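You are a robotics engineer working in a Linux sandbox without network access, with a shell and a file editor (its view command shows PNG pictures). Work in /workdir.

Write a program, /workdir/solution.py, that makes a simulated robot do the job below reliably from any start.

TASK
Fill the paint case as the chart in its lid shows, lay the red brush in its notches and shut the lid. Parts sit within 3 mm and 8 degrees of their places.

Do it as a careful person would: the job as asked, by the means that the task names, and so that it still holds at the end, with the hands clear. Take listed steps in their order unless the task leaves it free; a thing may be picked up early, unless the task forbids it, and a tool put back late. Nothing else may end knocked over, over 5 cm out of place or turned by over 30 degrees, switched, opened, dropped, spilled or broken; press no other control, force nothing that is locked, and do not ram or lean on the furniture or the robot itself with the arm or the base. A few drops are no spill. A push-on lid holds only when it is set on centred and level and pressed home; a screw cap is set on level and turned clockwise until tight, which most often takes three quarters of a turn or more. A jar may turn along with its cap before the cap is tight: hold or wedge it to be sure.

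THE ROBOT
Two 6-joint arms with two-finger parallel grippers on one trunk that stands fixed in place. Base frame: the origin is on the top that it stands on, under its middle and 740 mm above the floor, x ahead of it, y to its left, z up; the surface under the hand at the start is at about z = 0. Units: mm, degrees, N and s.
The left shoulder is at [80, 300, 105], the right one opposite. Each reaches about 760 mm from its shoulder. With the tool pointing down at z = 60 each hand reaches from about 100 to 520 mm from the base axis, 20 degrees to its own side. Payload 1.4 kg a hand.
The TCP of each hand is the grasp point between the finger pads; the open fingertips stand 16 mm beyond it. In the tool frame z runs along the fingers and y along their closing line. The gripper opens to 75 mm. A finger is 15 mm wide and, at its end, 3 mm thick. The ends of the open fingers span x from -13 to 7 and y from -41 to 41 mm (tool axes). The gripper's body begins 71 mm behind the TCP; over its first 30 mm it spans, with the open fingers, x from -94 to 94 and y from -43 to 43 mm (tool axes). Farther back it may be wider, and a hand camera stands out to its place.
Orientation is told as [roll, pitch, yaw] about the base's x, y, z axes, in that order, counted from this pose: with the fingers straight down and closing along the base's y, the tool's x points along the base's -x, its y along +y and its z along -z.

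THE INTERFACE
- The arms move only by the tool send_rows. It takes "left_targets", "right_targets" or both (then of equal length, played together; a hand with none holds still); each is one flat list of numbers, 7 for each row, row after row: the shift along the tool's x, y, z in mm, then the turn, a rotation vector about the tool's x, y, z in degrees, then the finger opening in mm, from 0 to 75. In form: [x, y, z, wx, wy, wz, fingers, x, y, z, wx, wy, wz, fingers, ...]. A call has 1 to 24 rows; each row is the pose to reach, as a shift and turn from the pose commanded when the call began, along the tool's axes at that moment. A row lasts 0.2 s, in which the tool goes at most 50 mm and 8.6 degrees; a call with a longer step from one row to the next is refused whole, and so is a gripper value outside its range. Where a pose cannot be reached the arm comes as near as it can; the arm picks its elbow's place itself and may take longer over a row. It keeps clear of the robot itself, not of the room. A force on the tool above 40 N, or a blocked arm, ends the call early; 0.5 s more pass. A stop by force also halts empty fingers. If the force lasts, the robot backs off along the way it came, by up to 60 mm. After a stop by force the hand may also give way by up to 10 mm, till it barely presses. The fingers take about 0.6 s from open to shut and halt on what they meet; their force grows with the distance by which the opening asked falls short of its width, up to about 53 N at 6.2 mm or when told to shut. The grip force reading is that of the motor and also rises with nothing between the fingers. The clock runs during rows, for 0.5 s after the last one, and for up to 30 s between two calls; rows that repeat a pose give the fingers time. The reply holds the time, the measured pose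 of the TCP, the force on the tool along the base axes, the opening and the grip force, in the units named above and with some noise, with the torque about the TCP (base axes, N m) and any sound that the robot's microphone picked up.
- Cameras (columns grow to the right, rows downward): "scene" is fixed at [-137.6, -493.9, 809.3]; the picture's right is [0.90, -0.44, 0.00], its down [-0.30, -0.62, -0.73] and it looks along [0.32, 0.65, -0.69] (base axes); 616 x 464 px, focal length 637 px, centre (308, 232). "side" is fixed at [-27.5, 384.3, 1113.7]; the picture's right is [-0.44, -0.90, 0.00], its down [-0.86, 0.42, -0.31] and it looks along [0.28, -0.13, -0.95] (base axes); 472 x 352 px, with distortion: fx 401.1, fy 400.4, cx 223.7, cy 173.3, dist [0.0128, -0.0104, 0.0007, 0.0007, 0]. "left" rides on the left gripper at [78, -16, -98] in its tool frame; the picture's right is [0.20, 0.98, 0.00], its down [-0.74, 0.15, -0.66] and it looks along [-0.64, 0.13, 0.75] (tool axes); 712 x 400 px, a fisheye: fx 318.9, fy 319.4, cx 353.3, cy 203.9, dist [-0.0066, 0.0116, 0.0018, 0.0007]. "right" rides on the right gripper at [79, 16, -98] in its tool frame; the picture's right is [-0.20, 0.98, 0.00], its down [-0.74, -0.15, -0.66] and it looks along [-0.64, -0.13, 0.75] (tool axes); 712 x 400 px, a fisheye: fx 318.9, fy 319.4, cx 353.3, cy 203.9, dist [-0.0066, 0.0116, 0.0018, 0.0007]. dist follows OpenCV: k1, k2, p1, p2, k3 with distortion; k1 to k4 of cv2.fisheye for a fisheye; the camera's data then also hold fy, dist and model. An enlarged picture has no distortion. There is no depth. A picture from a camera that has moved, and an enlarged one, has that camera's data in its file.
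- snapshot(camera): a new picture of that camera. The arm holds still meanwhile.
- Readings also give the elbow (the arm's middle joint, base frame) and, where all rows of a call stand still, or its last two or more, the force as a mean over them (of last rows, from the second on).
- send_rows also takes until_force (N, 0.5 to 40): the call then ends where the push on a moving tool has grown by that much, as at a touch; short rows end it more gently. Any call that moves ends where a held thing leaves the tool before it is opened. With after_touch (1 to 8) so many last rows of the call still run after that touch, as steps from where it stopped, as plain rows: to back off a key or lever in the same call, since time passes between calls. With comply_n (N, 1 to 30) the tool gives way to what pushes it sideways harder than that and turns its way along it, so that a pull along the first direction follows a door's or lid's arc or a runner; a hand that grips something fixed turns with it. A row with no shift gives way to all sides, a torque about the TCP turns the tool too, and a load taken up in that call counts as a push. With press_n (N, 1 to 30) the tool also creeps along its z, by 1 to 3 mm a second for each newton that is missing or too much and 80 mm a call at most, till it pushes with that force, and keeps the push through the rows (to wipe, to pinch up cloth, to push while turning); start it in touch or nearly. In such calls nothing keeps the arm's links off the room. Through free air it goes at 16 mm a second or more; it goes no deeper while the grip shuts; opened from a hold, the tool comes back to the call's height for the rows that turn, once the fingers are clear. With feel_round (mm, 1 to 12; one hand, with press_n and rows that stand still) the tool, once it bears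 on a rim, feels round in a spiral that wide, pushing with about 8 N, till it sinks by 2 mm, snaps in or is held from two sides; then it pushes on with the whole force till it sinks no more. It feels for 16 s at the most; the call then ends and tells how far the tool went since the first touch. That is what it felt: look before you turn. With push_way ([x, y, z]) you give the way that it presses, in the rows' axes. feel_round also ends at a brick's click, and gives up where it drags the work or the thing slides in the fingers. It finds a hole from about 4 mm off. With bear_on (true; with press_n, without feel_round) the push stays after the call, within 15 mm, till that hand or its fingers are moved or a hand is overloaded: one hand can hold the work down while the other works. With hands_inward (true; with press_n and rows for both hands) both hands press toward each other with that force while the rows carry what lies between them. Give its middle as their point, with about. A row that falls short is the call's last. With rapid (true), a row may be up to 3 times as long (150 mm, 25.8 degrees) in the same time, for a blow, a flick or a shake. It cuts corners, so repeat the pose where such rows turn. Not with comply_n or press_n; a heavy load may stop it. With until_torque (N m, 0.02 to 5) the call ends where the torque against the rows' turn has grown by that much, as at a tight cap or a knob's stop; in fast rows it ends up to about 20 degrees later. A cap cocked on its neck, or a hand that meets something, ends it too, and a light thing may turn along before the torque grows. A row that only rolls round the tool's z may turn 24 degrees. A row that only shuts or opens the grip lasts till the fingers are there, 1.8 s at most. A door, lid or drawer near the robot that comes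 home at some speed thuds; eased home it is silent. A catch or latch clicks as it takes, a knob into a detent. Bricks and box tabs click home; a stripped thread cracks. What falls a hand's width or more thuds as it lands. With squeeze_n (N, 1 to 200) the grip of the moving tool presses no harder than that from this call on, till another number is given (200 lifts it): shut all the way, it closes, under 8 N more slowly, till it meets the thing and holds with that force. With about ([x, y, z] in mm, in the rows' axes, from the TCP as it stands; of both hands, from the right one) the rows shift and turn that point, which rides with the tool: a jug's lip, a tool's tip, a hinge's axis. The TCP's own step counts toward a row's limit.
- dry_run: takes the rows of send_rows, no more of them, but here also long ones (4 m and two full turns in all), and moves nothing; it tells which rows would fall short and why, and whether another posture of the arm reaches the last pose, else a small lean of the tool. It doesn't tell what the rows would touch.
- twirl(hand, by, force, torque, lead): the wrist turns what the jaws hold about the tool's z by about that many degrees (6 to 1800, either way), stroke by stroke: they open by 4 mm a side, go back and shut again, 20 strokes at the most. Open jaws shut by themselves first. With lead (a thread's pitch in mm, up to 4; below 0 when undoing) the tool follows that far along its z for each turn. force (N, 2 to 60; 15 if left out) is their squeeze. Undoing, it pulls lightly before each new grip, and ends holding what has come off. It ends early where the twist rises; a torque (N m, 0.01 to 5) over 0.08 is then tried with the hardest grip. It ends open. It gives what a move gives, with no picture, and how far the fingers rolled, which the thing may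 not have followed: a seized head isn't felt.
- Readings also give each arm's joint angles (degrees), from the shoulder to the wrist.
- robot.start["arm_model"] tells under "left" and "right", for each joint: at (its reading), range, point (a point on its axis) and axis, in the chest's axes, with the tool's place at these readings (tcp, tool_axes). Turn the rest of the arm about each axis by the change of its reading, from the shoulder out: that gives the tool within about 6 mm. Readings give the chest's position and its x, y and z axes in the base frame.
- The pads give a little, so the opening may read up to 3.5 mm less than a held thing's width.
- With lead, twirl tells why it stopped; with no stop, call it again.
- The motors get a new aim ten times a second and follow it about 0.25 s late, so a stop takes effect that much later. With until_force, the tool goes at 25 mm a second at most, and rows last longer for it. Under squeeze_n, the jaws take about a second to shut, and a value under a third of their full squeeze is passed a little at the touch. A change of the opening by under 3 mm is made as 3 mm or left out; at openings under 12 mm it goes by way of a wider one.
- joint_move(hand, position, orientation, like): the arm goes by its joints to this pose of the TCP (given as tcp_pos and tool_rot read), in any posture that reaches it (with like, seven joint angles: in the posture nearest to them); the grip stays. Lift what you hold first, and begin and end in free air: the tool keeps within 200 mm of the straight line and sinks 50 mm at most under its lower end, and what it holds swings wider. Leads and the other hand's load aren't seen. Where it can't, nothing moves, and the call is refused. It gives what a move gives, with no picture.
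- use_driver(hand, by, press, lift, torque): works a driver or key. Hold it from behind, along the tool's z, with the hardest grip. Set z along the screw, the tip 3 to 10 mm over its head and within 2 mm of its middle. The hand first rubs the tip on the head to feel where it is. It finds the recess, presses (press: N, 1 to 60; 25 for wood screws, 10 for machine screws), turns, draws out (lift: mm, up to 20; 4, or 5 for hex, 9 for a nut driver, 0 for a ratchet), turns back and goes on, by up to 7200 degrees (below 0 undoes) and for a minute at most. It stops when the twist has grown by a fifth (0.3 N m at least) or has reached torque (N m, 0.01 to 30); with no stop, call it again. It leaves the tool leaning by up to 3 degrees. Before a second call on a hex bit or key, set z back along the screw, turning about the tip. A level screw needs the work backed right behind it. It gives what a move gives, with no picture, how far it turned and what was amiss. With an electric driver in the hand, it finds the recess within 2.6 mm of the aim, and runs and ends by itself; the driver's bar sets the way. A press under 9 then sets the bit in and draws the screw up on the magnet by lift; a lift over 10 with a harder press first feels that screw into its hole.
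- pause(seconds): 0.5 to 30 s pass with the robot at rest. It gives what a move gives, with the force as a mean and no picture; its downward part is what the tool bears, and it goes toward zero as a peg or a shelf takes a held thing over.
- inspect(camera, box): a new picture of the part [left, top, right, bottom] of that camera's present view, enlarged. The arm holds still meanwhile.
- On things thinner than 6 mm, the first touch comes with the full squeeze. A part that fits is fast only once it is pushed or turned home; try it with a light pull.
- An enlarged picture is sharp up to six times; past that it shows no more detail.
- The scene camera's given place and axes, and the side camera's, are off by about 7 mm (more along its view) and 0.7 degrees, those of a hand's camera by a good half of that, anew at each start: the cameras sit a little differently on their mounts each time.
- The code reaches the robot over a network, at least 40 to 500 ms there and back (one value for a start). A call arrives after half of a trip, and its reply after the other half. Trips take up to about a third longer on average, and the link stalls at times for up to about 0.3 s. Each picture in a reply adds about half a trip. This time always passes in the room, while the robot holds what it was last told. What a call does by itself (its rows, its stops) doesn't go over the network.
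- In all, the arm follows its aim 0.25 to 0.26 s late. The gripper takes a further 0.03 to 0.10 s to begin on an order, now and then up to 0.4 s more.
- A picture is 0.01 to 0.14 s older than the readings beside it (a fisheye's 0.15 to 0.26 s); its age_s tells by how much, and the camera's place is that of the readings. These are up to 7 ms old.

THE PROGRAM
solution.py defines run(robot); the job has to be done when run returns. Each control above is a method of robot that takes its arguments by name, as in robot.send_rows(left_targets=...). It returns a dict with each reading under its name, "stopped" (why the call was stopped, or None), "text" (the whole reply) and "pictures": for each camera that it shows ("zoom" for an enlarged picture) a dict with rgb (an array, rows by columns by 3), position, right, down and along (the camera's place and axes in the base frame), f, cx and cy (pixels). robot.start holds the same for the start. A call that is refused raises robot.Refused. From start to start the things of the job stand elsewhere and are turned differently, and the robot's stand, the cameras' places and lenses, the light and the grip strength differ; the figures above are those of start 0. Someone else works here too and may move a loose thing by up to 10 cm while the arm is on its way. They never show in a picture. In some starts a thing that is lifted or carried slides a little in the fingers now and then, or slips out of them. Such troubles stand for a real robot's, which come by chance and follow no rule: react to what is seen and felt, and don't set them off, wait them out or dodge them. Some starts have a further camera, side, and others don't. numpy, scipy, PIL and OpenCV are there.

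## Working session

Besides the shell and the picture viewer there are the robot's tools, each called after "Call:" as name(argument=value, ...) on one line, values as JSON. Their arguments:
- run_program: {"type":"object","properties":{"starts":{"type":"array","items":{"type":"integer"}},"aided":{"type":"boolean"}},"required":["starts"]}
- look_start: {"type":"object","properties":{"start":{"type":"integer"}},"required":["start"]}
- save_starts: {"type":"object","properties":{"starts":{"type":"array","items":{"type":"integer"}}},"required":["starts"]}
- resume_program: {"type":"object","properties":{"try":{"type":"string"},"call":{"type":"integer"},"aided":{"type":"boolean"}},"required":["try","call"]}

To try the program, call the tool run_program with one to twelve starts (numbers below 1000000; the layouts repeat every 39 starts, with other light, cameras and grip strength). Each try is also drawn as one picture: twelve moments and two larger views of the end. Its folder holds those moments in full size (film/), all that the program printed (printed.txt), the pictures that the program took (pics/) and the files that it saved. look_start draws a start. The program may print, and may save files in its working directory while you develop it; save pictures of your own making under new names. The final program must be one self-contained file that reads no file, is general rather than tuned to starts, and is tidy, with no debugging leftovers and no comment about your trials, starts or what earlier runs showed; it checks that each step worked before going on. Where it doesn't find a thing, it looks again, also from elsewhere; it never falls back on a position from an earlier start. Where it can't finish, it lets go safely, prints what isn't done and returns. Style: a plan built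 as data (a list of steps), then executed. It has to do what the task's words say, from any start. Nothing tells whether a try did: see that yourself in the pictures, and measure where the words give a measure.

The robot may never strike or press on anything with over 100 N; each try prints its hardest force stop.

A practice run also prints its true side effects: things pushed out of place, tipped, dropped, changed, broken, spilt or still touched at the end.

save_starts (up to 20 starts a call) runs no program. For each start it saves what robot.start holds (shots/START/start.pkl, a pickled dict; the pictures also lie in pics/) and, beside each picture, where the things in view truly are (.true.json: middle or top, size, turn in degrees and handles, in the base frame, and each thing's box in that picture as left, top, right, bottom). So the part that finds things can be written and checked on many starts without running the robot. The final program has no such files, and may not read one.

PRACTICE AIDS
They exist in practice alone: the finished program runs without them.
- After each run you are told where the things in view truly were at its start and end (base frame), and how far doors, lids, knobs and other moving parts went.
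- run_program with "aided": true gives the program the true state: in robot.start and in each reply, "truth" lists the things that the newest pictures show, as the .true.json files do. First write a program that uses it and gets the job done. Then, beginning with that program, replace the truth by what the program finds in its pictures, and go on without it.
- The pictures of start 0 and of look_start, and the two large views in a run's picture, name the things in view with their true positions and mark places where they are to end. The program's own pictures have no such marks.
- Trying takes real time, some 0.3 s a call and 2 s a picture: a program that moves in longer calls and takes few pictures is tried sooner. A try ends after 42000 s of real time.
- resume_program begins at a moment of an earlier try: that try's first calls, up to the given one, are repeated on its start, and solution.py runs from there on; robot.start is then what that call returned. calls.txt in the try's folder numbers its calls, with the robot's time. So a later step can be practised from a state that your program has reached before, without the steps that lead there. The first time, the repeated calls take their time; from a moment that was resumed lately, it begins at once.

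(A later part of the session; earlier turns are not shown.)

```bash
cd /workdir; ls; wc -l src/*.py; cat dev/build.sh
```

```text
dev
pics
runs
shots
solution.py
src
start0
view
   337 src/10_geometry.py
   144 src/20_space.py
   285 src/30_picture.py
   148 src/40_models.py
    82 src/45_table.py
   262 src/47_find.py
   236 src/50_arm.py
   217 src/52_parts.py
   243 src/55_scene.py
   173 src/60_job.py
   440 src/62_carry.py
   181 src/64_lid.py
   285 src/70_survey.py
  3033 total
#!/bin/bash
# build.sh            -> final solution (lines ending in #D are dropped) ; build.sh dev [extra files] -> with harness
cd /workdir
if [ "$1" = dev ]; then shift; cat src/*.py "$@" dev/harness.py > solution.py; else cat src/*.py | grep -v '#D$' > solution.py; fi
python -c "import ast;ast.parse(open('/workdir/solution.py').read())"
```

```bash
cd /workdir; cat src/10_geometry.py src/20_space.py
```

```text
import itertools
from contextlib import suppress
from dataclasses import dataclass, field
from functools import cache, cached_property, partial

import cv2
import numpy as np
from scipy import ndimage
from scipy.optimize import least_squares, linear_sum_assignment
from scipy.spatial.transform import Rotation

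# ---------------------------------------------------------------------------
# Frames
# ---------------------------------------------------------------------------

TOOL_DOWN = np.diag([-1.0, 1.0, -1.0])
HERE, HALF_TURN = np.eye(4), np.diag([-1.0, -1.0, 1.0, 1.0])


def rot(axis, degrees):
    """Rotation matrices about a base axis (0, 1, 2); degrees may be an array."""
    a = np.radians(np.asarray(degrees, float))
    i, j = (axis + 1) % 3, (axis + 2) % 3
    m = np.zeros(a.shape + (3, 3))
    m[..., axis, axis] = 1
    m[..., i, i] = m[..., j, j] = np.cos(a)
    m[..., j, i] = np.sin(a)
    m[..., i, j] = -np.sin(a)
    return m


def frame(r=np.eye(3), p=(0, 0, 0)):
    r, p = np.asarray(r, float), np.asarray(p, float)
    t = np.zeros(np.broadcast_shapes(r.shape[:-2], p.shape[:-1]) + (4, 4))
    t[..., :3, :3], t[..., :3, 3], t[..., 3, 3] = r, p, 1
    return t


def shift(x=0.0, y=0.0, z=0.0):
    return frame(p=(x, y, z))


def flat(x, y, yaw, z=0.0):
    return frame(rot(2, yaw), (x, y, z))


def inv(t):
    r = np.swapaxes(t[..., :3, :3], -1, -2)
    return frame(r, -(r @ t[..., :3, 3:])[..., 0])


def apply(t, points):
    return np.asarray(points, float) @ np.swapaxes(t[..., :3, :3], -1, -2) + (
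        t[:3, 3] if t.ndim == 2 else t[..., None, :3, 3])


def to_vector(t):
    """Shift (mm) and rotation vector (degrees) of a frame."""
    return np.concatenate([t[..., :3, 3], Rotation.from_matrix(t[..., :3, :3]).as_rotvec(degrees=True)], -1)


def from_vector(v):
    v = np.asarray(v, float)
    return frame(Rotation.from_rotvec(v[..., 3:], degrees=True).as_matrix(), v[..., :3])


def between(a, b, fractions):
    return a @ from_vector(np.outer(fractions, to_vector(inv(a) @ b)))


def yaw_of(t):
    return np.degrees(np.arctan2(t[..., 1, 0], t[..., 0, 0]))


def tilt_of(t):
    return np.degrees(np.arccos(np.clip(t[..., 2, 2], -1, 1)))


def level(t, z=0.0):
    return flat(t[0, 3], t[1, 3], yaw_of(t), z)


def wrap(degrees, period=360.0):
    return (degrees + period / 2) % period - period / 2


def norm(v):
    return np.linalg.norm(v, axis=-1)


def unit(v):
    return v / np.maximum(norm(v), 1e-9)[..., None]


def line(a, b, step):
    a, b = np.asarray(a, float), np.asarray(b, float)
    return np.linspace(a, b, max(2, int(np.ceil(norm(b - a) / step)) + 1))


def loop(half_x, half_y, z, step):
    """Points round a rectangle."""
    corners = np.array([(-half_x, -half_y, z), (half_x, -half_y, z), (half_x, half_y, z), (-half_x, half_y, z)])
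    sides = [line(a, b, step) for a, b in zip(corners, np.roll(corners, -1, 0))]
    return np.vstack([(side[1:] + side[:-1]) / 2 for side in sides])


def grid(*axes):
    return np.stack(np.meshgrid(*axes, indexing="ij"), -1).reshape(-1, len(axes)).astype(float)


# ---------------------------------------------------------------------------
# The things of the job (mm). The case's x runs along its hinge, its y toward it.
# ---------------------------------------------------------------------------

PAN = np.array([24.0, 36.0, 15.0])
CASE_HALF = (122.0, 80.0)
TRAY_Z, FLOOR_Z = 11.0, 6.0
TRAY = (115.0, -40.0, 73.0)
WELL_HALF = (12.5, 18.5)
PAINT_HALF, PAINT_Z, PAN_ROUND = (10.66, 16.66), (14.05, 14.5), 0.9
WELLS = [(35.0 * (column - 2.5), y) for y in (42.0, -14.0) for column in range(6)]
NOTCH_X, NOTCH_Y, NOTCH_TOP = 40.0, -57.0, 18.0
HINGE = (0.0, 82.0, 12.0)
LID_LENGTH, LID_INNER, LID_OUTER, LID_OPEN = 163.0, -1.0, 18.0, 112.0
SWATCHES = np.array([(35.0 * (column - 2.5), y, 13.5) for y in (-106.0, -51.0) for column in range(6)])
BRUSH_HALF, BRUSH_RADIUS, BRUSH_END, FERRULE = 78.0, 4.5, 8.0, (30.0, 60.0)
REST_Z, LAID_Z = 18.0, 15.0
BRUSH_GOALS = shift(0, NOTCH_Y, LAID_Z)[None]
SEATS = np.array([shift(x, y, FLOOR_Z) for x, y in WELLS])


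PAN_MIDDLE = PAN * (0, 0, 0.5)
STANCES = np.array([shift(z=height / 2) @ frame(rot(axis, turn)) @ shift(*-PAN_MIDDLE) for axis, turn, height in (
    (0, 0, PAN[2]), (1, 180, PAN[2]), (1, 90, PAN[0]), (1, -90, PAN[0]), (0, 90, PAN[1]), (0, -90, PAN[1]))])
UPRIGHT, UPSIDE_DOWN, ON_ITS_SIDE = range(3)


def stance_of(pan):
    return int(np.argmax(STANCES[:, 2, :3] @ pan[2, :3]))


def well_goals(well):
    """A pan may sit in its well either way round."""
    return SEATS[well] @ np.array([HERE, HALF_TURN])


def lid_frame(case, angle):
    """Origin on the hinge; shut, the lid lies along -y and above z = 0."""
    return case @ frame(rot(0, -angle), HINGE)


# ---------------------------------------------------------------------------
# The arms
# ---------------------------------------------------------------------------

SIDE = {"left": 1.0, "right": -1.0}
UPPER_ARM, FOREARM, WRIST_LINK = 264.0, (245.0, 60.0), 74.0
WRIST_IN_TOOL = np.array([-44.0, 0.0, -166.3])
FLANGE = np.array([[0.0, 0.0, 1.0], [0.0, 1.0, 0.0], [-1.0, 0.0, 0.0]])
JOINT_LOW = np.array([-140.0, -80.0, 14.0, -88.0, -88.0, -118.0])
JOINT_HIGH = np.array([140.0, 118.0, 175.0, 88.0, 88.0, 118.0])
TIP_Z, TIP_FRONT, TIP_BACK = 16.0, 6.5, -4.5


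def arm_base(side):
    return np.array([60.0, 300.0 * SIDE[side], 105.0])


def joints_of(side, tool):
    """Joint angles (swing, shoulder, elbow, wrist pitch, wrist yaw, roll) for tool frames."""
    r = tool[..., :3, :3]
    w = tool[..., :3, 3] + r @ WRIST_IN_TOOL - arm_base(side)
    swing = np.degrees(np.arctan2(w[..., 1], w[..., 0]))
    m = rot(2, -swing) @ r @ FLANGE.T
    yaw = np.degrees(np.arcsin(np.clip(m[..., 1, 0], -1, 1)))
    pitch = np.degrees(np.arctan2(-m[..., 2, 0], m[..., 0, 0]))
    m = rot(2, -yaw) @ rot(1, -pitch) @ m
    roll = np.degrees(np.arctan2(m[..., 2, 1], m[..., 1, 1]))
    out = np.hypot(w[..., 0], w[..., 1]) - 20 - WRIST_LINK * np.cos(np.radians(pitch))
    up = w[..., 2] + WRIST_LINK * np.sin(np.radians(pitch))
    span = np.hypot(out, up)
    cosine = (UPPER_ARM ** 2 + span ** 2 - np.hypot(*FOREARM) ** 2) / (2 * UPPER_ARM * span)
    shoulder = np.arctan2(out, up) - np.arccos(np.clip(cosine, -1, 1))
    fore = np.degrees(np.arctan2(UPPER_ARM * np.cos(shoulder) - up, out - UPPER_ARM * np.sin(shoulder))
                      + np.arctan2(FOREARM[1], FOREARM[0]))
    shoulder = np.degrees(shoulder)
    elbow = fore - shoulder + 90 - 300 * np.maximum(cosine - 1, 0)
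    return np.stack([swing, shoulder, elbow, pitch - fore, yaw, roll], -1)


def links_of(side, q):
    """Frames of the upper arm, the forearm, the wrist and the tool."""
    upper = frame(rot(2, q[..., 0]), arm_base(side)) @ frame(rot(1, q[..., 1]), (20, 0, 0))
    fore = upper @ frame(rot(1, q[..., 2] - 90), (0, 0, UPPER_ARM))
    wrist = fore @ frame(rot(1, q[..., 3]), (FOREARM[0], 0, FOREARM[1]))
    tool = wrist @ frame(rot(2, q[..., 4]) @ rot(0, q[..., 5]) @ FLANGE, (WRIST_LINK, 0, 0))
    return upper, fore, wrist, tool @ shift(*-WRIST_IN_TOOL)


def joint_room(q):
    return np.minimum(q - JOINT_LOW, JOINT_HIGH - q).min(-1)


def balls(points, radius):
    points = np.asarray(points, float).reshape(-1, 3)
    return np.column_stack([points, np.full(len(points), float(radius))])


LINK_BALLS = (
    balls(line((0, 0, 90), (0, 0, UPPER_ARM), 45), 44),
    np.vstack([balls((0, 0, 40), 50), balls(line((50, 0, 60), (200, 0, 60), 40), 38),
               balls((FOREARM[0], 0, FOREARM[1]), 50)]),
    np.vstack([balls([(45, 0, 0), (74, 0, 0)], 40), balls([(72, 0, 50), (72, 0, 78)], 43)]),
)
# A finger's sections: z, its front and back x, and its thickness there.
FINGER = np.array([(15.5, 6.8, -5, 2.2), (6, 7, -12.5, 4), (-4, 7, -20.5, 6), (-15, 7.5, -30, 8.5), (-27, 11, -50, 14),
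                   (-37, 13, -72, 18), (-45, 14, -96, 22), (-58, 15, -96, 26), (-70, 15, -96, 26)], float)
FINGER_POINTS = np.vstack([line((front, y, z), (back, y, z), 6 if z > 0 else 22)
                           for z, front, back, thick in FINGER for y in ((0, thick) if z > -20 else (thick,))])


def hand_balls(side, opening):
    fingers = [(FINGER_POINTS + (0, opening / 2, 0)) * (1, s, 1) for s in (1, -1)]
    camera = np.array([86.0, -17.0 * SIDE[side], -106.0])
    return np.vstack([
        balls(fingers, 0),
        balls(grid((-82, -44, -6), (-32, 0, 32), (-68,)), 15),
        balls((-84, 0, -88), 20),
        balls(line((-44, 0, -85), (-44, 0, -160), 25), 32),
        balls(line((0, camera[1] / 3, -108), camera, 18), 9),
        balls(camera, 21),
    ])


def arm_balls(side, q, opening, load=None):
    """Centres and radii of balls that enclose the arm; load is more balls in the tool frame."""
    hand = hand_balls(side, opening)
    parts = LINK_BALLS + (hand if load is None else np.vstack([hand, load]),)
    centres = [apply(t, part[:, :3]) for t, part in zip(links_of(side, q), parts)]
    return np.concatenate(centres, -2), np.concatenate([part[:, 3] for part in parts])


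# ---------------------------------------------------------------------------
# Obstacles
# ---------------------------------------------------------------------------

@dataclass
class Box:
    pose: np.ndarray
    half: np.ndarray
    pad: float = 0.0

    @property
    def top(self):
        return self.pose[2, 3] + np.abs(self.pose[2, :3]) @ self.half + self.pad

    def distance(self, points):
        d = np.abs(apply(inv(self.pose), points)) - self.half
        return norm(np.maximum(d, 0)) + np.minimum(d.max(-1), 0) - self.pad

    def blocks(self, points, eye):
        """Whether the box stands between the points and the eye."""
        start, end = apply(inv(self.pose), points), apply(inv(self.pose), eye)
        way = np.where(np.abs(end - start) < 1e-9, 1e-9, end - start)
        reach = (self.half + self.pad) * np.sign(way)
        enters, leaves = ((-reach - start) / way).max(-1), ((reach - start) / way).min(-1)
        return (enters < leaves) & (leaves > 0) & (enters < 1)

    def corners(self):
        return apply(self.pose, grid(*[(-1, 1)] * 3) * (self.half + self.pad))


@dataclass
class Rod:
    a: np.ndarray
    b: np.ndarray
    radius: float

    @property
    def top(self):
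        return max(self.a[2], self.b[2]) + self.radius

    def distance(self, points):
        axis = np.subtract(self.b, self.a)
        along = np.clip((points - self.a) @ axis / (axis @ axis), 0, 1)
        return norm(points - self.a - along[..., None] * axis) - self.radius


def block(pose, low, high, pad=0.0):
    low, high = np.array(low, float), np.array(high, float)
    return Box(pose @ shift(*(low + high) / 2), (high - low) / 2, pad)


def in_sight(points, eye, boxes):
    seen = np.ones(np.shape(points)[:-1], bool)
    for box in boxes:
        seen = seen & ~box.blocks(points, eye)
    return seen


def pan_block(pose, pad=0.0):
    return block(pose, PAN * (-0.5, -0.5, 0), PAN * (0.5, 0.5, 1), pad)


def case_blocks(case):
    (x, y), (side, front, back) = CASE_HALF, TRAY
    return [block(case, (-x, front, 0), (x, y, TRAY_Z)), block(case, (-x, -y, 0), (x, front, FLOOR_Z)),
            block(case, (-x, -y, 0), (x, -back, TRAY_Z)),
            block(case, (-x, -y, 0), (-side, y, TRAY_Z)), block(case, (side, -y, 0), (x, y, TRAY_Z))]


def notch_blocks(case):
    return [block(case, (x - 4, -73, 0), (x + 4, -40, NOTCH_TOP)) for x in (-NOTCH_X, NOTCH_X)]


def lid_blocks(case, angle):
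    lid = lid_frame(case, angle)
    return [block(lid, (-CASE_HALF[0], -LID_LENGTH, LID_INNER), (CASE_HALF[0], 0, LID_OUTER)),
            block(lid, (-19, -LID_LENGTH - 13, 8), (19, -LID_LENGTH, LID_OUTER + 1))]


def brush_block(pose, pad=0.0):
    return Box(pose, np.array([BRUSH_HALF, BRUSH_RADIUS, BRUSH_RADIUS]), pad)


def rest_blocks(rest):
    return [block(rest, (-45, -20, 0), (45, 20, 5))] + [block(rest, (x - 5, -20, 0), (x + 5, 20, 20)) for x in (-40, 40)]


POLE = Rod((0, 0, 90), (-190, 0, 635), 20)
POSTS = [Rod((0, 0, -20), (0, 0, 8), 52), Rod((0, 0, 30), (0, 0, 70), 38), POLE,
         Rod((60, 300, 0), (70, 300, 105), 46), Rod((60, -300, 0), (70, -300, 105), 46)]
FOOT_PLATES = [block(flat(60, y, 0), (-40, -102, 0), (40, 102, 6)) for y in (-300, 300)]
# The arms refuse to bring a hand nearer to their stands than this.
TRUNK = POSTS[:3] + [stand for y in (-300, 300) for stand in (
    block(flat(60, y, 0), (-23, -97, 0), (23, 97, 46), 18), Rod((60, y, 95), (60, y, 105), 70),
    Rod((60, y, 0), (60, y, 165), 50))]


class Space:
    """The room that one arm has among a set of obstacles, and ways through it."""

    LOW = 45.0
    TRAVEL_GAP = 12.0
    WEIGHTS = np.array([6.0, 1.0, 1.0, 2.0, 3.0, 3.0])

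    def __init__(self, arm, obstacles, opening, load=None, other=None):
        self.side, self.offsets, self.spoilt = arm.side, arm.offsets, arm.spoilt
        self.opening, self.load, self.other = opening, load, other
        self.low = [o for o in obstacles if o.top < self.LOW]
        self.tall = [o for o in obstacles if o.top >= self.LOW]

    def room(self, tools):
        """How many degrees the joints' readings keep from their limits."""
        return joint_room(joints_of(self.side, tools) - self.offsets)

    def gaps(self, tools):
        """Clearance (mm, 30 at most) for each tool frame; -99 where the joints don't reach."""
        tools = np.asarray(tools).reshape(-1, 4, 4)
        q = joints_of(self.side, tools)
        reached = joint_room(q - self.offsets) > 1.5
        result = np.full(len(tools), -99.0)
        if not reached.any():
            return result
        centres, radii = arm_balls(self.side, q[reached], self.opening, self.load)
        lever = norm(centres - apply(tools[reached], [(0, 0, TIP_Z)]))
        radii = radii + 0.045 * np.clip(lever - 20, 0, 300)
        gap = np.minimum(centres[..., 2] - radii, 30.0)
        low = centres[..., 2] - radii < self.LOW + 30
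        gap[low] = np.minimum(gap[low], self._distance(self.low, centres[low]) - radii[low])
        gap = np.minimum(gap, self._distance(self.tall + [POLE], centres) - radii)
        outer = len(LINK_BALLS[0]) + len(LINK_BALLS[1]) - 1
        to_trunk = self._distance(TRUNK, centres[:, outer:])
        close = (to_trunk - radii[:, outer:]).min(-1) < 30
        as_read = arm_balls(self.side, q[reached][close] - self.offsets, self.opening, self.load)[0]
        to_trunk[close] = np.minimum(to_trunk[close], self._distance(TRUNK, as_read[:, outer:]) - 3)
        gap[:, outer:] = np.minimum(gap[:, outer:], to_trunk - radii[:, outer:])
        if self.other is not None:
            near, sizes = self.other
            squared = (centres ** 2).sum(-1)[..., None] + (near ** 2).sum(-1) - 2 * centres @ near.T
            gap = np.minimum(gap, (np.sqrt(np.maximum(squared, 0)) - sizes).min(-1) - radii)
        result[reached] = gap.min(-1)
        return result

    def dislike(self, tools):
        """How like each tool frame is to those at which something has gone wrong."""
        total = np.zeros(len(tools))
        for spoilt in self.spoilt:
            off = to_vector(inv(spoilt) @ tools)
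            total += 6 * ramp(norm(off[:, :3]), 70, 40) * ramp(norm(off[:, 3:]), 35, 5)
        return total

    @staticmethod
    def _distance(obstacles, points):
        d = np.full(points.shape[:-1], 999.0)
        for o in obstacles:
            d = np.minimum(d, o.distance(points))
        return d

    def coordinates(self, tool):
        """Bearing, radius and height about the arm's base; heading off the bearing, pitch and lean."""
        x, y = tool[:2, 3] - arm_base(self.side)[:2]
        bearing = np.degrees(np.arctan2(y, x))
        lean, pitch, yaw = Rotation.from_matrix(tool[:3, :3] @ TOOL_DOWN).as_euler("xyz", degrees=True)
        return np.array([bearing, np.hypot(x, y), tool[2, 3], wrap(yaw - bearing), pitch, lean])

    def tools(self, c):
        c = np.asarray(c, float)
        bearing = np.radians(c[..., 0])
        x, y = arm_base(self.side)[:2]
        place = np.stack([x + c[..., 1] * np.cos(bearing), y + c[..., 1] * np.sin(bearing), c[..., 2]], -1)
        return frame(rot(2, c[..., 0] + c[..., 3]) @ rot(1, c[..., 4]) @ rot(0, c[..., 5]) @ TOOL_DOWN, place)

    def length(self, a, b):
        return norm((b - a) * self.WEIGHTS)

    def steps(self, a, b, step=10.0):
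        return np.linspace(a, b, int(self.length(a, b) / step) + 2)

    def way(self, start, goal, rng):
        """Tool frames of a clear way from start to goal, or None. A loaded hand keeps its tilt and stays low."""
        ends = np.array([self.coordinates(start), self.coordinates(goal)])
        end_gaps = np.minimum(self.gaps(np.array([start, goal])), self.TRAVEL_GAP) - 1.0
        if end_gaps[1] < -8:
            return None

        def free(c):
            need = np.minimum(self.TRAVEL_GAP, (end_gaps + 0.06 * self.length(c[:, None], ends)).min(-1))
            if end_gaps[0] < -50:
                need = np.where(self.length(c, ends[0]) < 30, -100, np.maximum(need, 0))
            return self.gaps(self.tools(c)) >= need

        def clear(a, b):
            return free(self.steps(a, b)).all()

        corners = [ends[0], ends[1]] if clear(*ends) else self._search(ends, free, rng)
        if corners is None:
            return None
        for _ in range(30 if len(corners) > 2 else 0):
            dense = np.vstack([self.steps(a, b, 30)[:-1] for a, b in zip(corners, corners[1:])] + [corners[-1]])
            owner = np.concatenate([[k] * (len(self.steps(a, b, 30)) - 1)
                                    for k, (a, b) in enumerate(zip(corners, corners[1:]))] + [[len(corners) - 1]])
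            i, j = sorted(rng.integers(len(dense), size=2))
            if owner[j] > owner[i] and clear(dense[i], dense[j]):
                corners = corners[:owner[i] + 1] + [dense[i], dense[j]] + corners[owner[j] + 1:]
        return self.tools(np.vstack([self.steps(a, b, 15)[1:] for a, b in zip(corners, corners[1:])]))

    def _search(self, ends, free, rng):
        """Grow a tree from either end until the two meet."""
        trees = [[(ends[0], None)], [(ends[1], None)]]

        def grow(tree, target):
            k = int(np.argmin(self.length(np.array([c for c, _ in tree]), target)))
            steps = self.steps(tree[k][0], target)
            ok = free(steps)
            n = len(ok) if ok.all() else int(np.argmin(ok))
            for c in [*steps[6:n - 1:8], *(steps[n - 1:n] if n > 1 else [])]:
                tree.append((c, k))
                k = len(tree) - 1
            return k, ok.all()

        def branch(tree, k):
            return [] if k is None else branch(tree, tree[k][1]) + [tree[k][0]]

        low, high = ends.min(0), ends.max(0)
        for attempt in range(400):
            width = min(1.0, 0.25 + attempt / 80)
            loose = width if self.load is None else max(0.0, width - 0.6)
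            below = np.array([25, 60 + 200 * width, 0, 60 * width, 45 * loose, 30 * loose])
            above = np.array([25, 120 * width, 30 + 200 * (width if self.load is None else width ** 2),
                              60 * width, 15 * loose, 30 * loose])
            targets = rng.uniform(np.maximum(low - below, (-150, 110, 0, -125, -70, -70)), high + above, (12, 6))
            targets = targets[free(targets)]
            if len(targets):
                first = attempt % 2
                i, _ = grow(trees[first], targets[0])
                j, met = grow(trees[1 - first], trees[first][i][0])
                if met:
                    corners = branch(trees[first], i) + branch(trees[1 - first], j)[::-1]
                    return corners[::-1] if first else corners
        return None
```

```bash
cd /workdir; cat src/50_arm.py
```

```text
# ---------------------------------------------------------------------------
# Driving one arm
# ---------------------------------------------------------------------------

class Setback(Exception):
    """A step did not go as planned; it may be tried again after a fresh look."""


class Moved(Setback):
    """Something is not where it was, and the plan for it has to be made anew."""

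    def __init__(self, what):
        super().__init__(f"{what} was not where it had been")


class Blocked(Setback):
    """No clear way was found."""


class Awkward(Setback):
    """A part is held in a way that does not serve, and has to be put down and taken anew."""


RIGHT_MOUNT = from_vector([78.5, 16.2, -97.8, -29.5, -36.28, 96.85])
MOUNT = {"right": RIGHT_MOUNT, "left": np.diag([1, -1, 1, 1.0]) @ RIGHT_MOUNT @ np.diag([-1, 1, 1, 1.0])}
OPEN = 75.0


def finger_hulls(opening):
    """Convex pieces of the gripper, in the tool frame."""
    hulls = [np.array([(x, s * (opening / 2 + y), z) for z, front, back, thick in pair
                       for x in (front, back) for y in (0, thick)])
             for s in (1, -1) for pair in zip(FINGER, FINGER[1:])]
    return hulls + [grid((-96, 15), (-62, 62), (-56, -75))]


def offset_by(side, tools, offsets):
    return links_of(side, joints_of(side, tools) + offsets)[3]


class Reckoning:
    """A Kalman filter for both arms' joint offsets and for the case's x, y and yaw, which tie the two together."""

    SLOTS = {"left": slice(0, 6), "right": slice(6, 12)}
    SPREAD = np.r_[np.tile((2.0, 1.3, 1.3, 2.3, 2.0, 2.0), 2), 0, 0, 0]
    DRIFT, UNKNOWN = np.r_[np.zeros(12), 0.7, 0.7, 0.2], np.r_[np.zeros(12), 300, 300, 60]
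    NOISE = np.array([1.8, 1.8, 0.7, 0.25, 0.25, 0.3])

    def __init__(self):
        self.state, self.covariance = np.zeros(15), np.diag(self.SPREAD ** 2 + self.UNKNOWN ** 2)
        self.sighted = set()

    @property
    def case(self):
        return flat(*self.state[12:])

    def learn(self, side, read, in_tool, fit_covariance, is_case):
        """Take in a thing that lies flat on the table, as a hand at the reading saw it."""
        slot, rows = self.SLOTS[side], slice(0, 6) if is_case else slice(2, 5)
        seen = offset_by(side, read, self.state[slot]) @ in_tool

        def faults(state):
            meant = frame(rot(2, state[..., 14]), state[..., 12:] * (1, 1, 0)) if is_case else level(seen)
            return to_vector(inv(meant) @ offset_by(side, read, state[..., slot]) @ in_tool)[..., rows]

        def update(state, covariance, limit):
            fault = faults(state)
            slopes = (faults(state + 0.1 * np.eye(15)) - fault).T / 0.1
            spread = slopes @ covariance @ slopes.T + (9 * fit_covariance + np.diag(self.NOISE ** 2))[rows, rows]
            if fault @ np.linalg.solve(spread, fault) > limit:
                return False
            gain = covariance @ slopes.T @ np.linalg.inv(spread)
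            self.state, self.covariance = state - gain @ fault, covariance - gain @ slopes @ covariance
            return True

        wander = self.DRIFT.copy()
        wander[slot] = 0.05 * self.SPREAD[slot]
        covariance = self.covariance + np.diag(wander ** 2)
        if not is_case:
            update(self.state, covariance, 60)
        elif not (self.sighted and update(self.state, covariance, 30)):
            # The case has been moved, perhaps a while ago, so what it has taught is doubted again.
            self.sighted.clear()
            update(np.r_[self.state[:12], seen[:2, 3], yaw_of(seen)],
                   covariance + np.diag((0.3 * self.SPREAD) ** 2 + self.UNKNOWN ** 2), 60)
        self.sighted |= {side} if is_case else set()


class Arm:
    """Poses given to and taken from an arm are true ones: the readings, corrected by learned joint offsets."""

    def __init__(self, robot, side, reckoning):
        self.robot, self.side, self.reckoning = robot, side, reckoning
        self.gain, self.mount, self.mount_known = np.ones(3, np.float32), MOUNT[side], False
        self.take_readings(robot.start)
        self.sent, self.opening = self.read, min(self.width, OPEN)
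        self.load, self.at_lid, self.spoilt = None, None, []
        self.lens = self.adopt(robot.start["pictures"][side])

    def take_readings(self, reply):
        roll, pitch, yaw = reply[self.side + "_tool_rot"]
        self.read = frame(rot(2, yaw) @ rot(1, pitch) @ rot(0, roll) @ TOOL_DOWN, reply[self.side + "_tcp_pos"])
        self.width = reply[self.side + "_width"]

    @property
    def offsets(self):
        return self.reckoning.state[Reckoning.SLOTS[self.side]]

    @property
    def tool(self):
        return offset_by(self.side, self.read, self.offsets)

    @property
    def aim(self):
        return offset_by(self.side, self.sent, self.offsets)

    def shadow(self):
        """The strip of table under the arm."""
        base = arm_base(self.side)
        x, y = self.tool[:2, 3] - base[:2]
        return block(flat(*base[:2], np.degrees(np.arctan2(y, x))), (-90, -70, 0), (np.hypot(x, y), 70, 1))

    def hide_load(self, picture, pad):
        picture.hide(apply(inv(self.mount), self.load.part.block(self.load.held, pad).corners()), 1)

    def load_balls(self):
        return None if self.load is None else self.load.balls()

    def balls(self, tool=None):
        return arm_balls(self.side, joints_of(self.side, self.tool if tool is None else tool), self.width,
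                         self.load_balls())

    def move(self, tools=None, opening=None, pace=1.0, rest=1, **options):
        """Pass through the tool frames; pace 1 is 10 mm or 2 degrees a row. opening may be given for each frame."""
        opening = np.clip(self.opening if opening is None else opening, 0, OPEN)
        rows, openings = [self.sent], np.atleast_1d(opening)
        if tools is not None:
            corners = np.concatenate([[self.sent], offset_by(self.side, np.reshape(tools, (-1, 4, 4)), -self.offsets)])
            legs = to_vector(inv(corners[:-1]) @ corners[1:])
            times = np.r_[0, np.cumsum(np.maximum(norm(legs[:, :3]) / 10, norm(legs[:, 3:]) / 2) / pace + 1e-6)]
            places = np.interp(np.linspace(0, times[-1], int(times[-1]) + 2)[1:], times, np.arange(len(times)))
            leg = np.minimum(places.astype(int), len(legs) - 1)
            rows = list(corners[leg] @ from_vector(legs[leg] * (places - leg)[:, None]))
            openings = np.interp(places, np.arange(1, len(times)), np.broadcast_to(opening, len(legs)))
        self.play(rows + rows[-1:] * rest, np.r_[openings, [openings[-1]] * rest], **options)

    def play(self, rows, openings, **options):
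        """Send poses, in the arm's own reckoning, one to a row."""
        for first in range(0, len(rows), 24):
            part, self.opening = np.array(rows[first:first + 24]), openings[first:first + 24][-1]
            targets = np.column_stack([to_vector(inv(self.sent) @ part), openings[first:first + 24]])
            reply = self.robot.send_rows(**{self.side + "_targets": targets.ravel().tolist()}, **options)
            self.take_readings(reply)
            lag = to_vector(inv(self.read) @ part[-1])
            astray = norm(lag[:3]) > 25 or norm(lag[3:]) > 8
            self.sent = self.read if reply["stopped"] or astray else part[-1]
            if reply["stopped"] or astray:
                raise Setback(reply["stopped"] or f"the {self.side} arm fell short of its aim")
            if self.load and self.width < self.load.width - 4:
                raise Setback(f"the {self.load.part.NAME} left the {self.side} hand")

    def settle(self, tool, way=(0, 0, -6.0)):
        """Arrive along the way with every joint turning, so that play and friction are taken up alike each time."""
        end = joints_of(self.side, tool)
        lead = joints_of(self.side, shift(*np.negative(way)) @ tool) - end
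        lead = np.where(np.abs(lead) < 0.02, 1, np.sign(lead)) * np.maximum(np.abs(lead), (0.8, 0.6, 0.6, 1.1, 1.1, 1.1))
        start = links_of(self.side, end + lead)[3]
        count = int(max(norm(start[:3, 3] - self.aim[:3, 3]) / 15, norm(to_vector(inv(self.aim) @ start)[3:]) / 4)) + 1
        tools = [*between(self.aim, start, np.arange(1, count + 1) / count),
                 *links_of(self.side, end + np.outer((1, 0.65, 0.3, 0, 0), lead))[3]]
        self.play(list(offset_by(self.side, np.array(tools), -self.offsets)), np.full(len(tools), self.opening))

    def follow(self, tools, openings, stride):
        """Go along tool frames, so many at a time, making up for how far the arm has sagged or trailed so far."""
        for first in range(0, len(tools), stride):
            lag = np.clip(self.aim[:3, 3] - self.tool[:3, 3], -12, 12)
            self.move(shift(*lag) @ np.array(tools[first:first + stride]), openings[first:first + stride], pace=0.7)

    def lower(self, point, height, up):
        """Sink, by the readings, till a point in the tool's frame is down at a height along up."""
        for _ in range(3):
            left = apply(self.tool, point) @ up - height
            if left < 0.7:
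                break
            self.move(shift(*-min(left, 8.0) * up) @ self.aim, pace=0.3)

    def look(self, at=None, half_width=200):
        """An enlarged picture from the hand's camera round a point, with the fingers marked as hidden."""
        self.lens.pose = self.tool @ self.mount
        middle = self.lens.centre if at is None else self.lens.pixels(np.array([at]))[0]
        half = np.minimum(half_width, self.lens.size / 2)
        middle = np.clip(middle, half, self.lens.size - half)
        box = np.round(np.r_[middle - half, middle + half]).astype(int).tolist()
        return self.adopt(self.robot.inspect(camera=self.side, box=box)["pictures"]["zoom"])

    def glance(self):
        return self.adopt(self.robot.snapshot(camera=self.side)["pictures"][self.side])

    def adopt(self, data):
        picture = Picture(data, self.gain)
        self.gain = picture.gain
        if not self.mount_known:
            self.find_mount(picture)
        self.place(picture)
        for hull in finger_hulls(self.width):
            picture.hide(apply(inv(self.mount), hull), picture.focal[0] * (0.002 if self.mount_known else 0.04))
        return picture

    def place(self, picture):
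        """Give a picture the camera's present pose, and how far that may be off."""
        picture.pose, slot = self.tool @ self.mount, Reckoning.SLOTS[self.side]
        nudged = offset_by(self.side, self.read, self.offsets + 0.1 * np.eye(6)) @ self.mount
        slopes = to_vector(inv(picture.pose) @ nudged).T / 0.1
        spread = np.sqrt(np.diag(slopes @ self.reckoning.covariance[slot, slot] @ slopes.T))
        picture.slack, picture.skew = 0.6 * norm(spread[:3]), np.radians(0.8 + 0.35 * norm(spread[3:]))

    def find_mount(self, picture):
        """Find where the camera really sits on the hand from how it sees the open fingers."""
        if self.width < 55:
            return
        picture.pose = MOUNT[self.side]
        reaches = np.array((14, 9, 6, 4, 3, 2, 2)) * max(1, picture.focal[0] / 450)
        fits = [fit_edges(picture, shift(*picture.pose[:3, :3] @ seed), lambda eye: finger_edges(self.width), reaches,
                          (4, 4, 4, 0.4, 0.4, 0.4), HERE) for seed in grid((-3, 3), (0,), (-5, 5))]
        best = max(fits, key=lambda fit: fit.found)
        if best.share > 0.78 and best.shown > 60:
            self.mount, self.mount_known = inv(best.pose) @ picture.pose, True

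    def learn(self, picture, fit, is_case):
        """Refine the joint offsets from a thing that lies flat on the table; moves picture and fit along."""
        in_tool = inv(self.tool) @ fit.pose
        self.reckoning.learn(self.side, self.read, in_tool, fit.covariance, is_case)
        self.place(picture)
        fit.pose = self.tool @ in_tool
```

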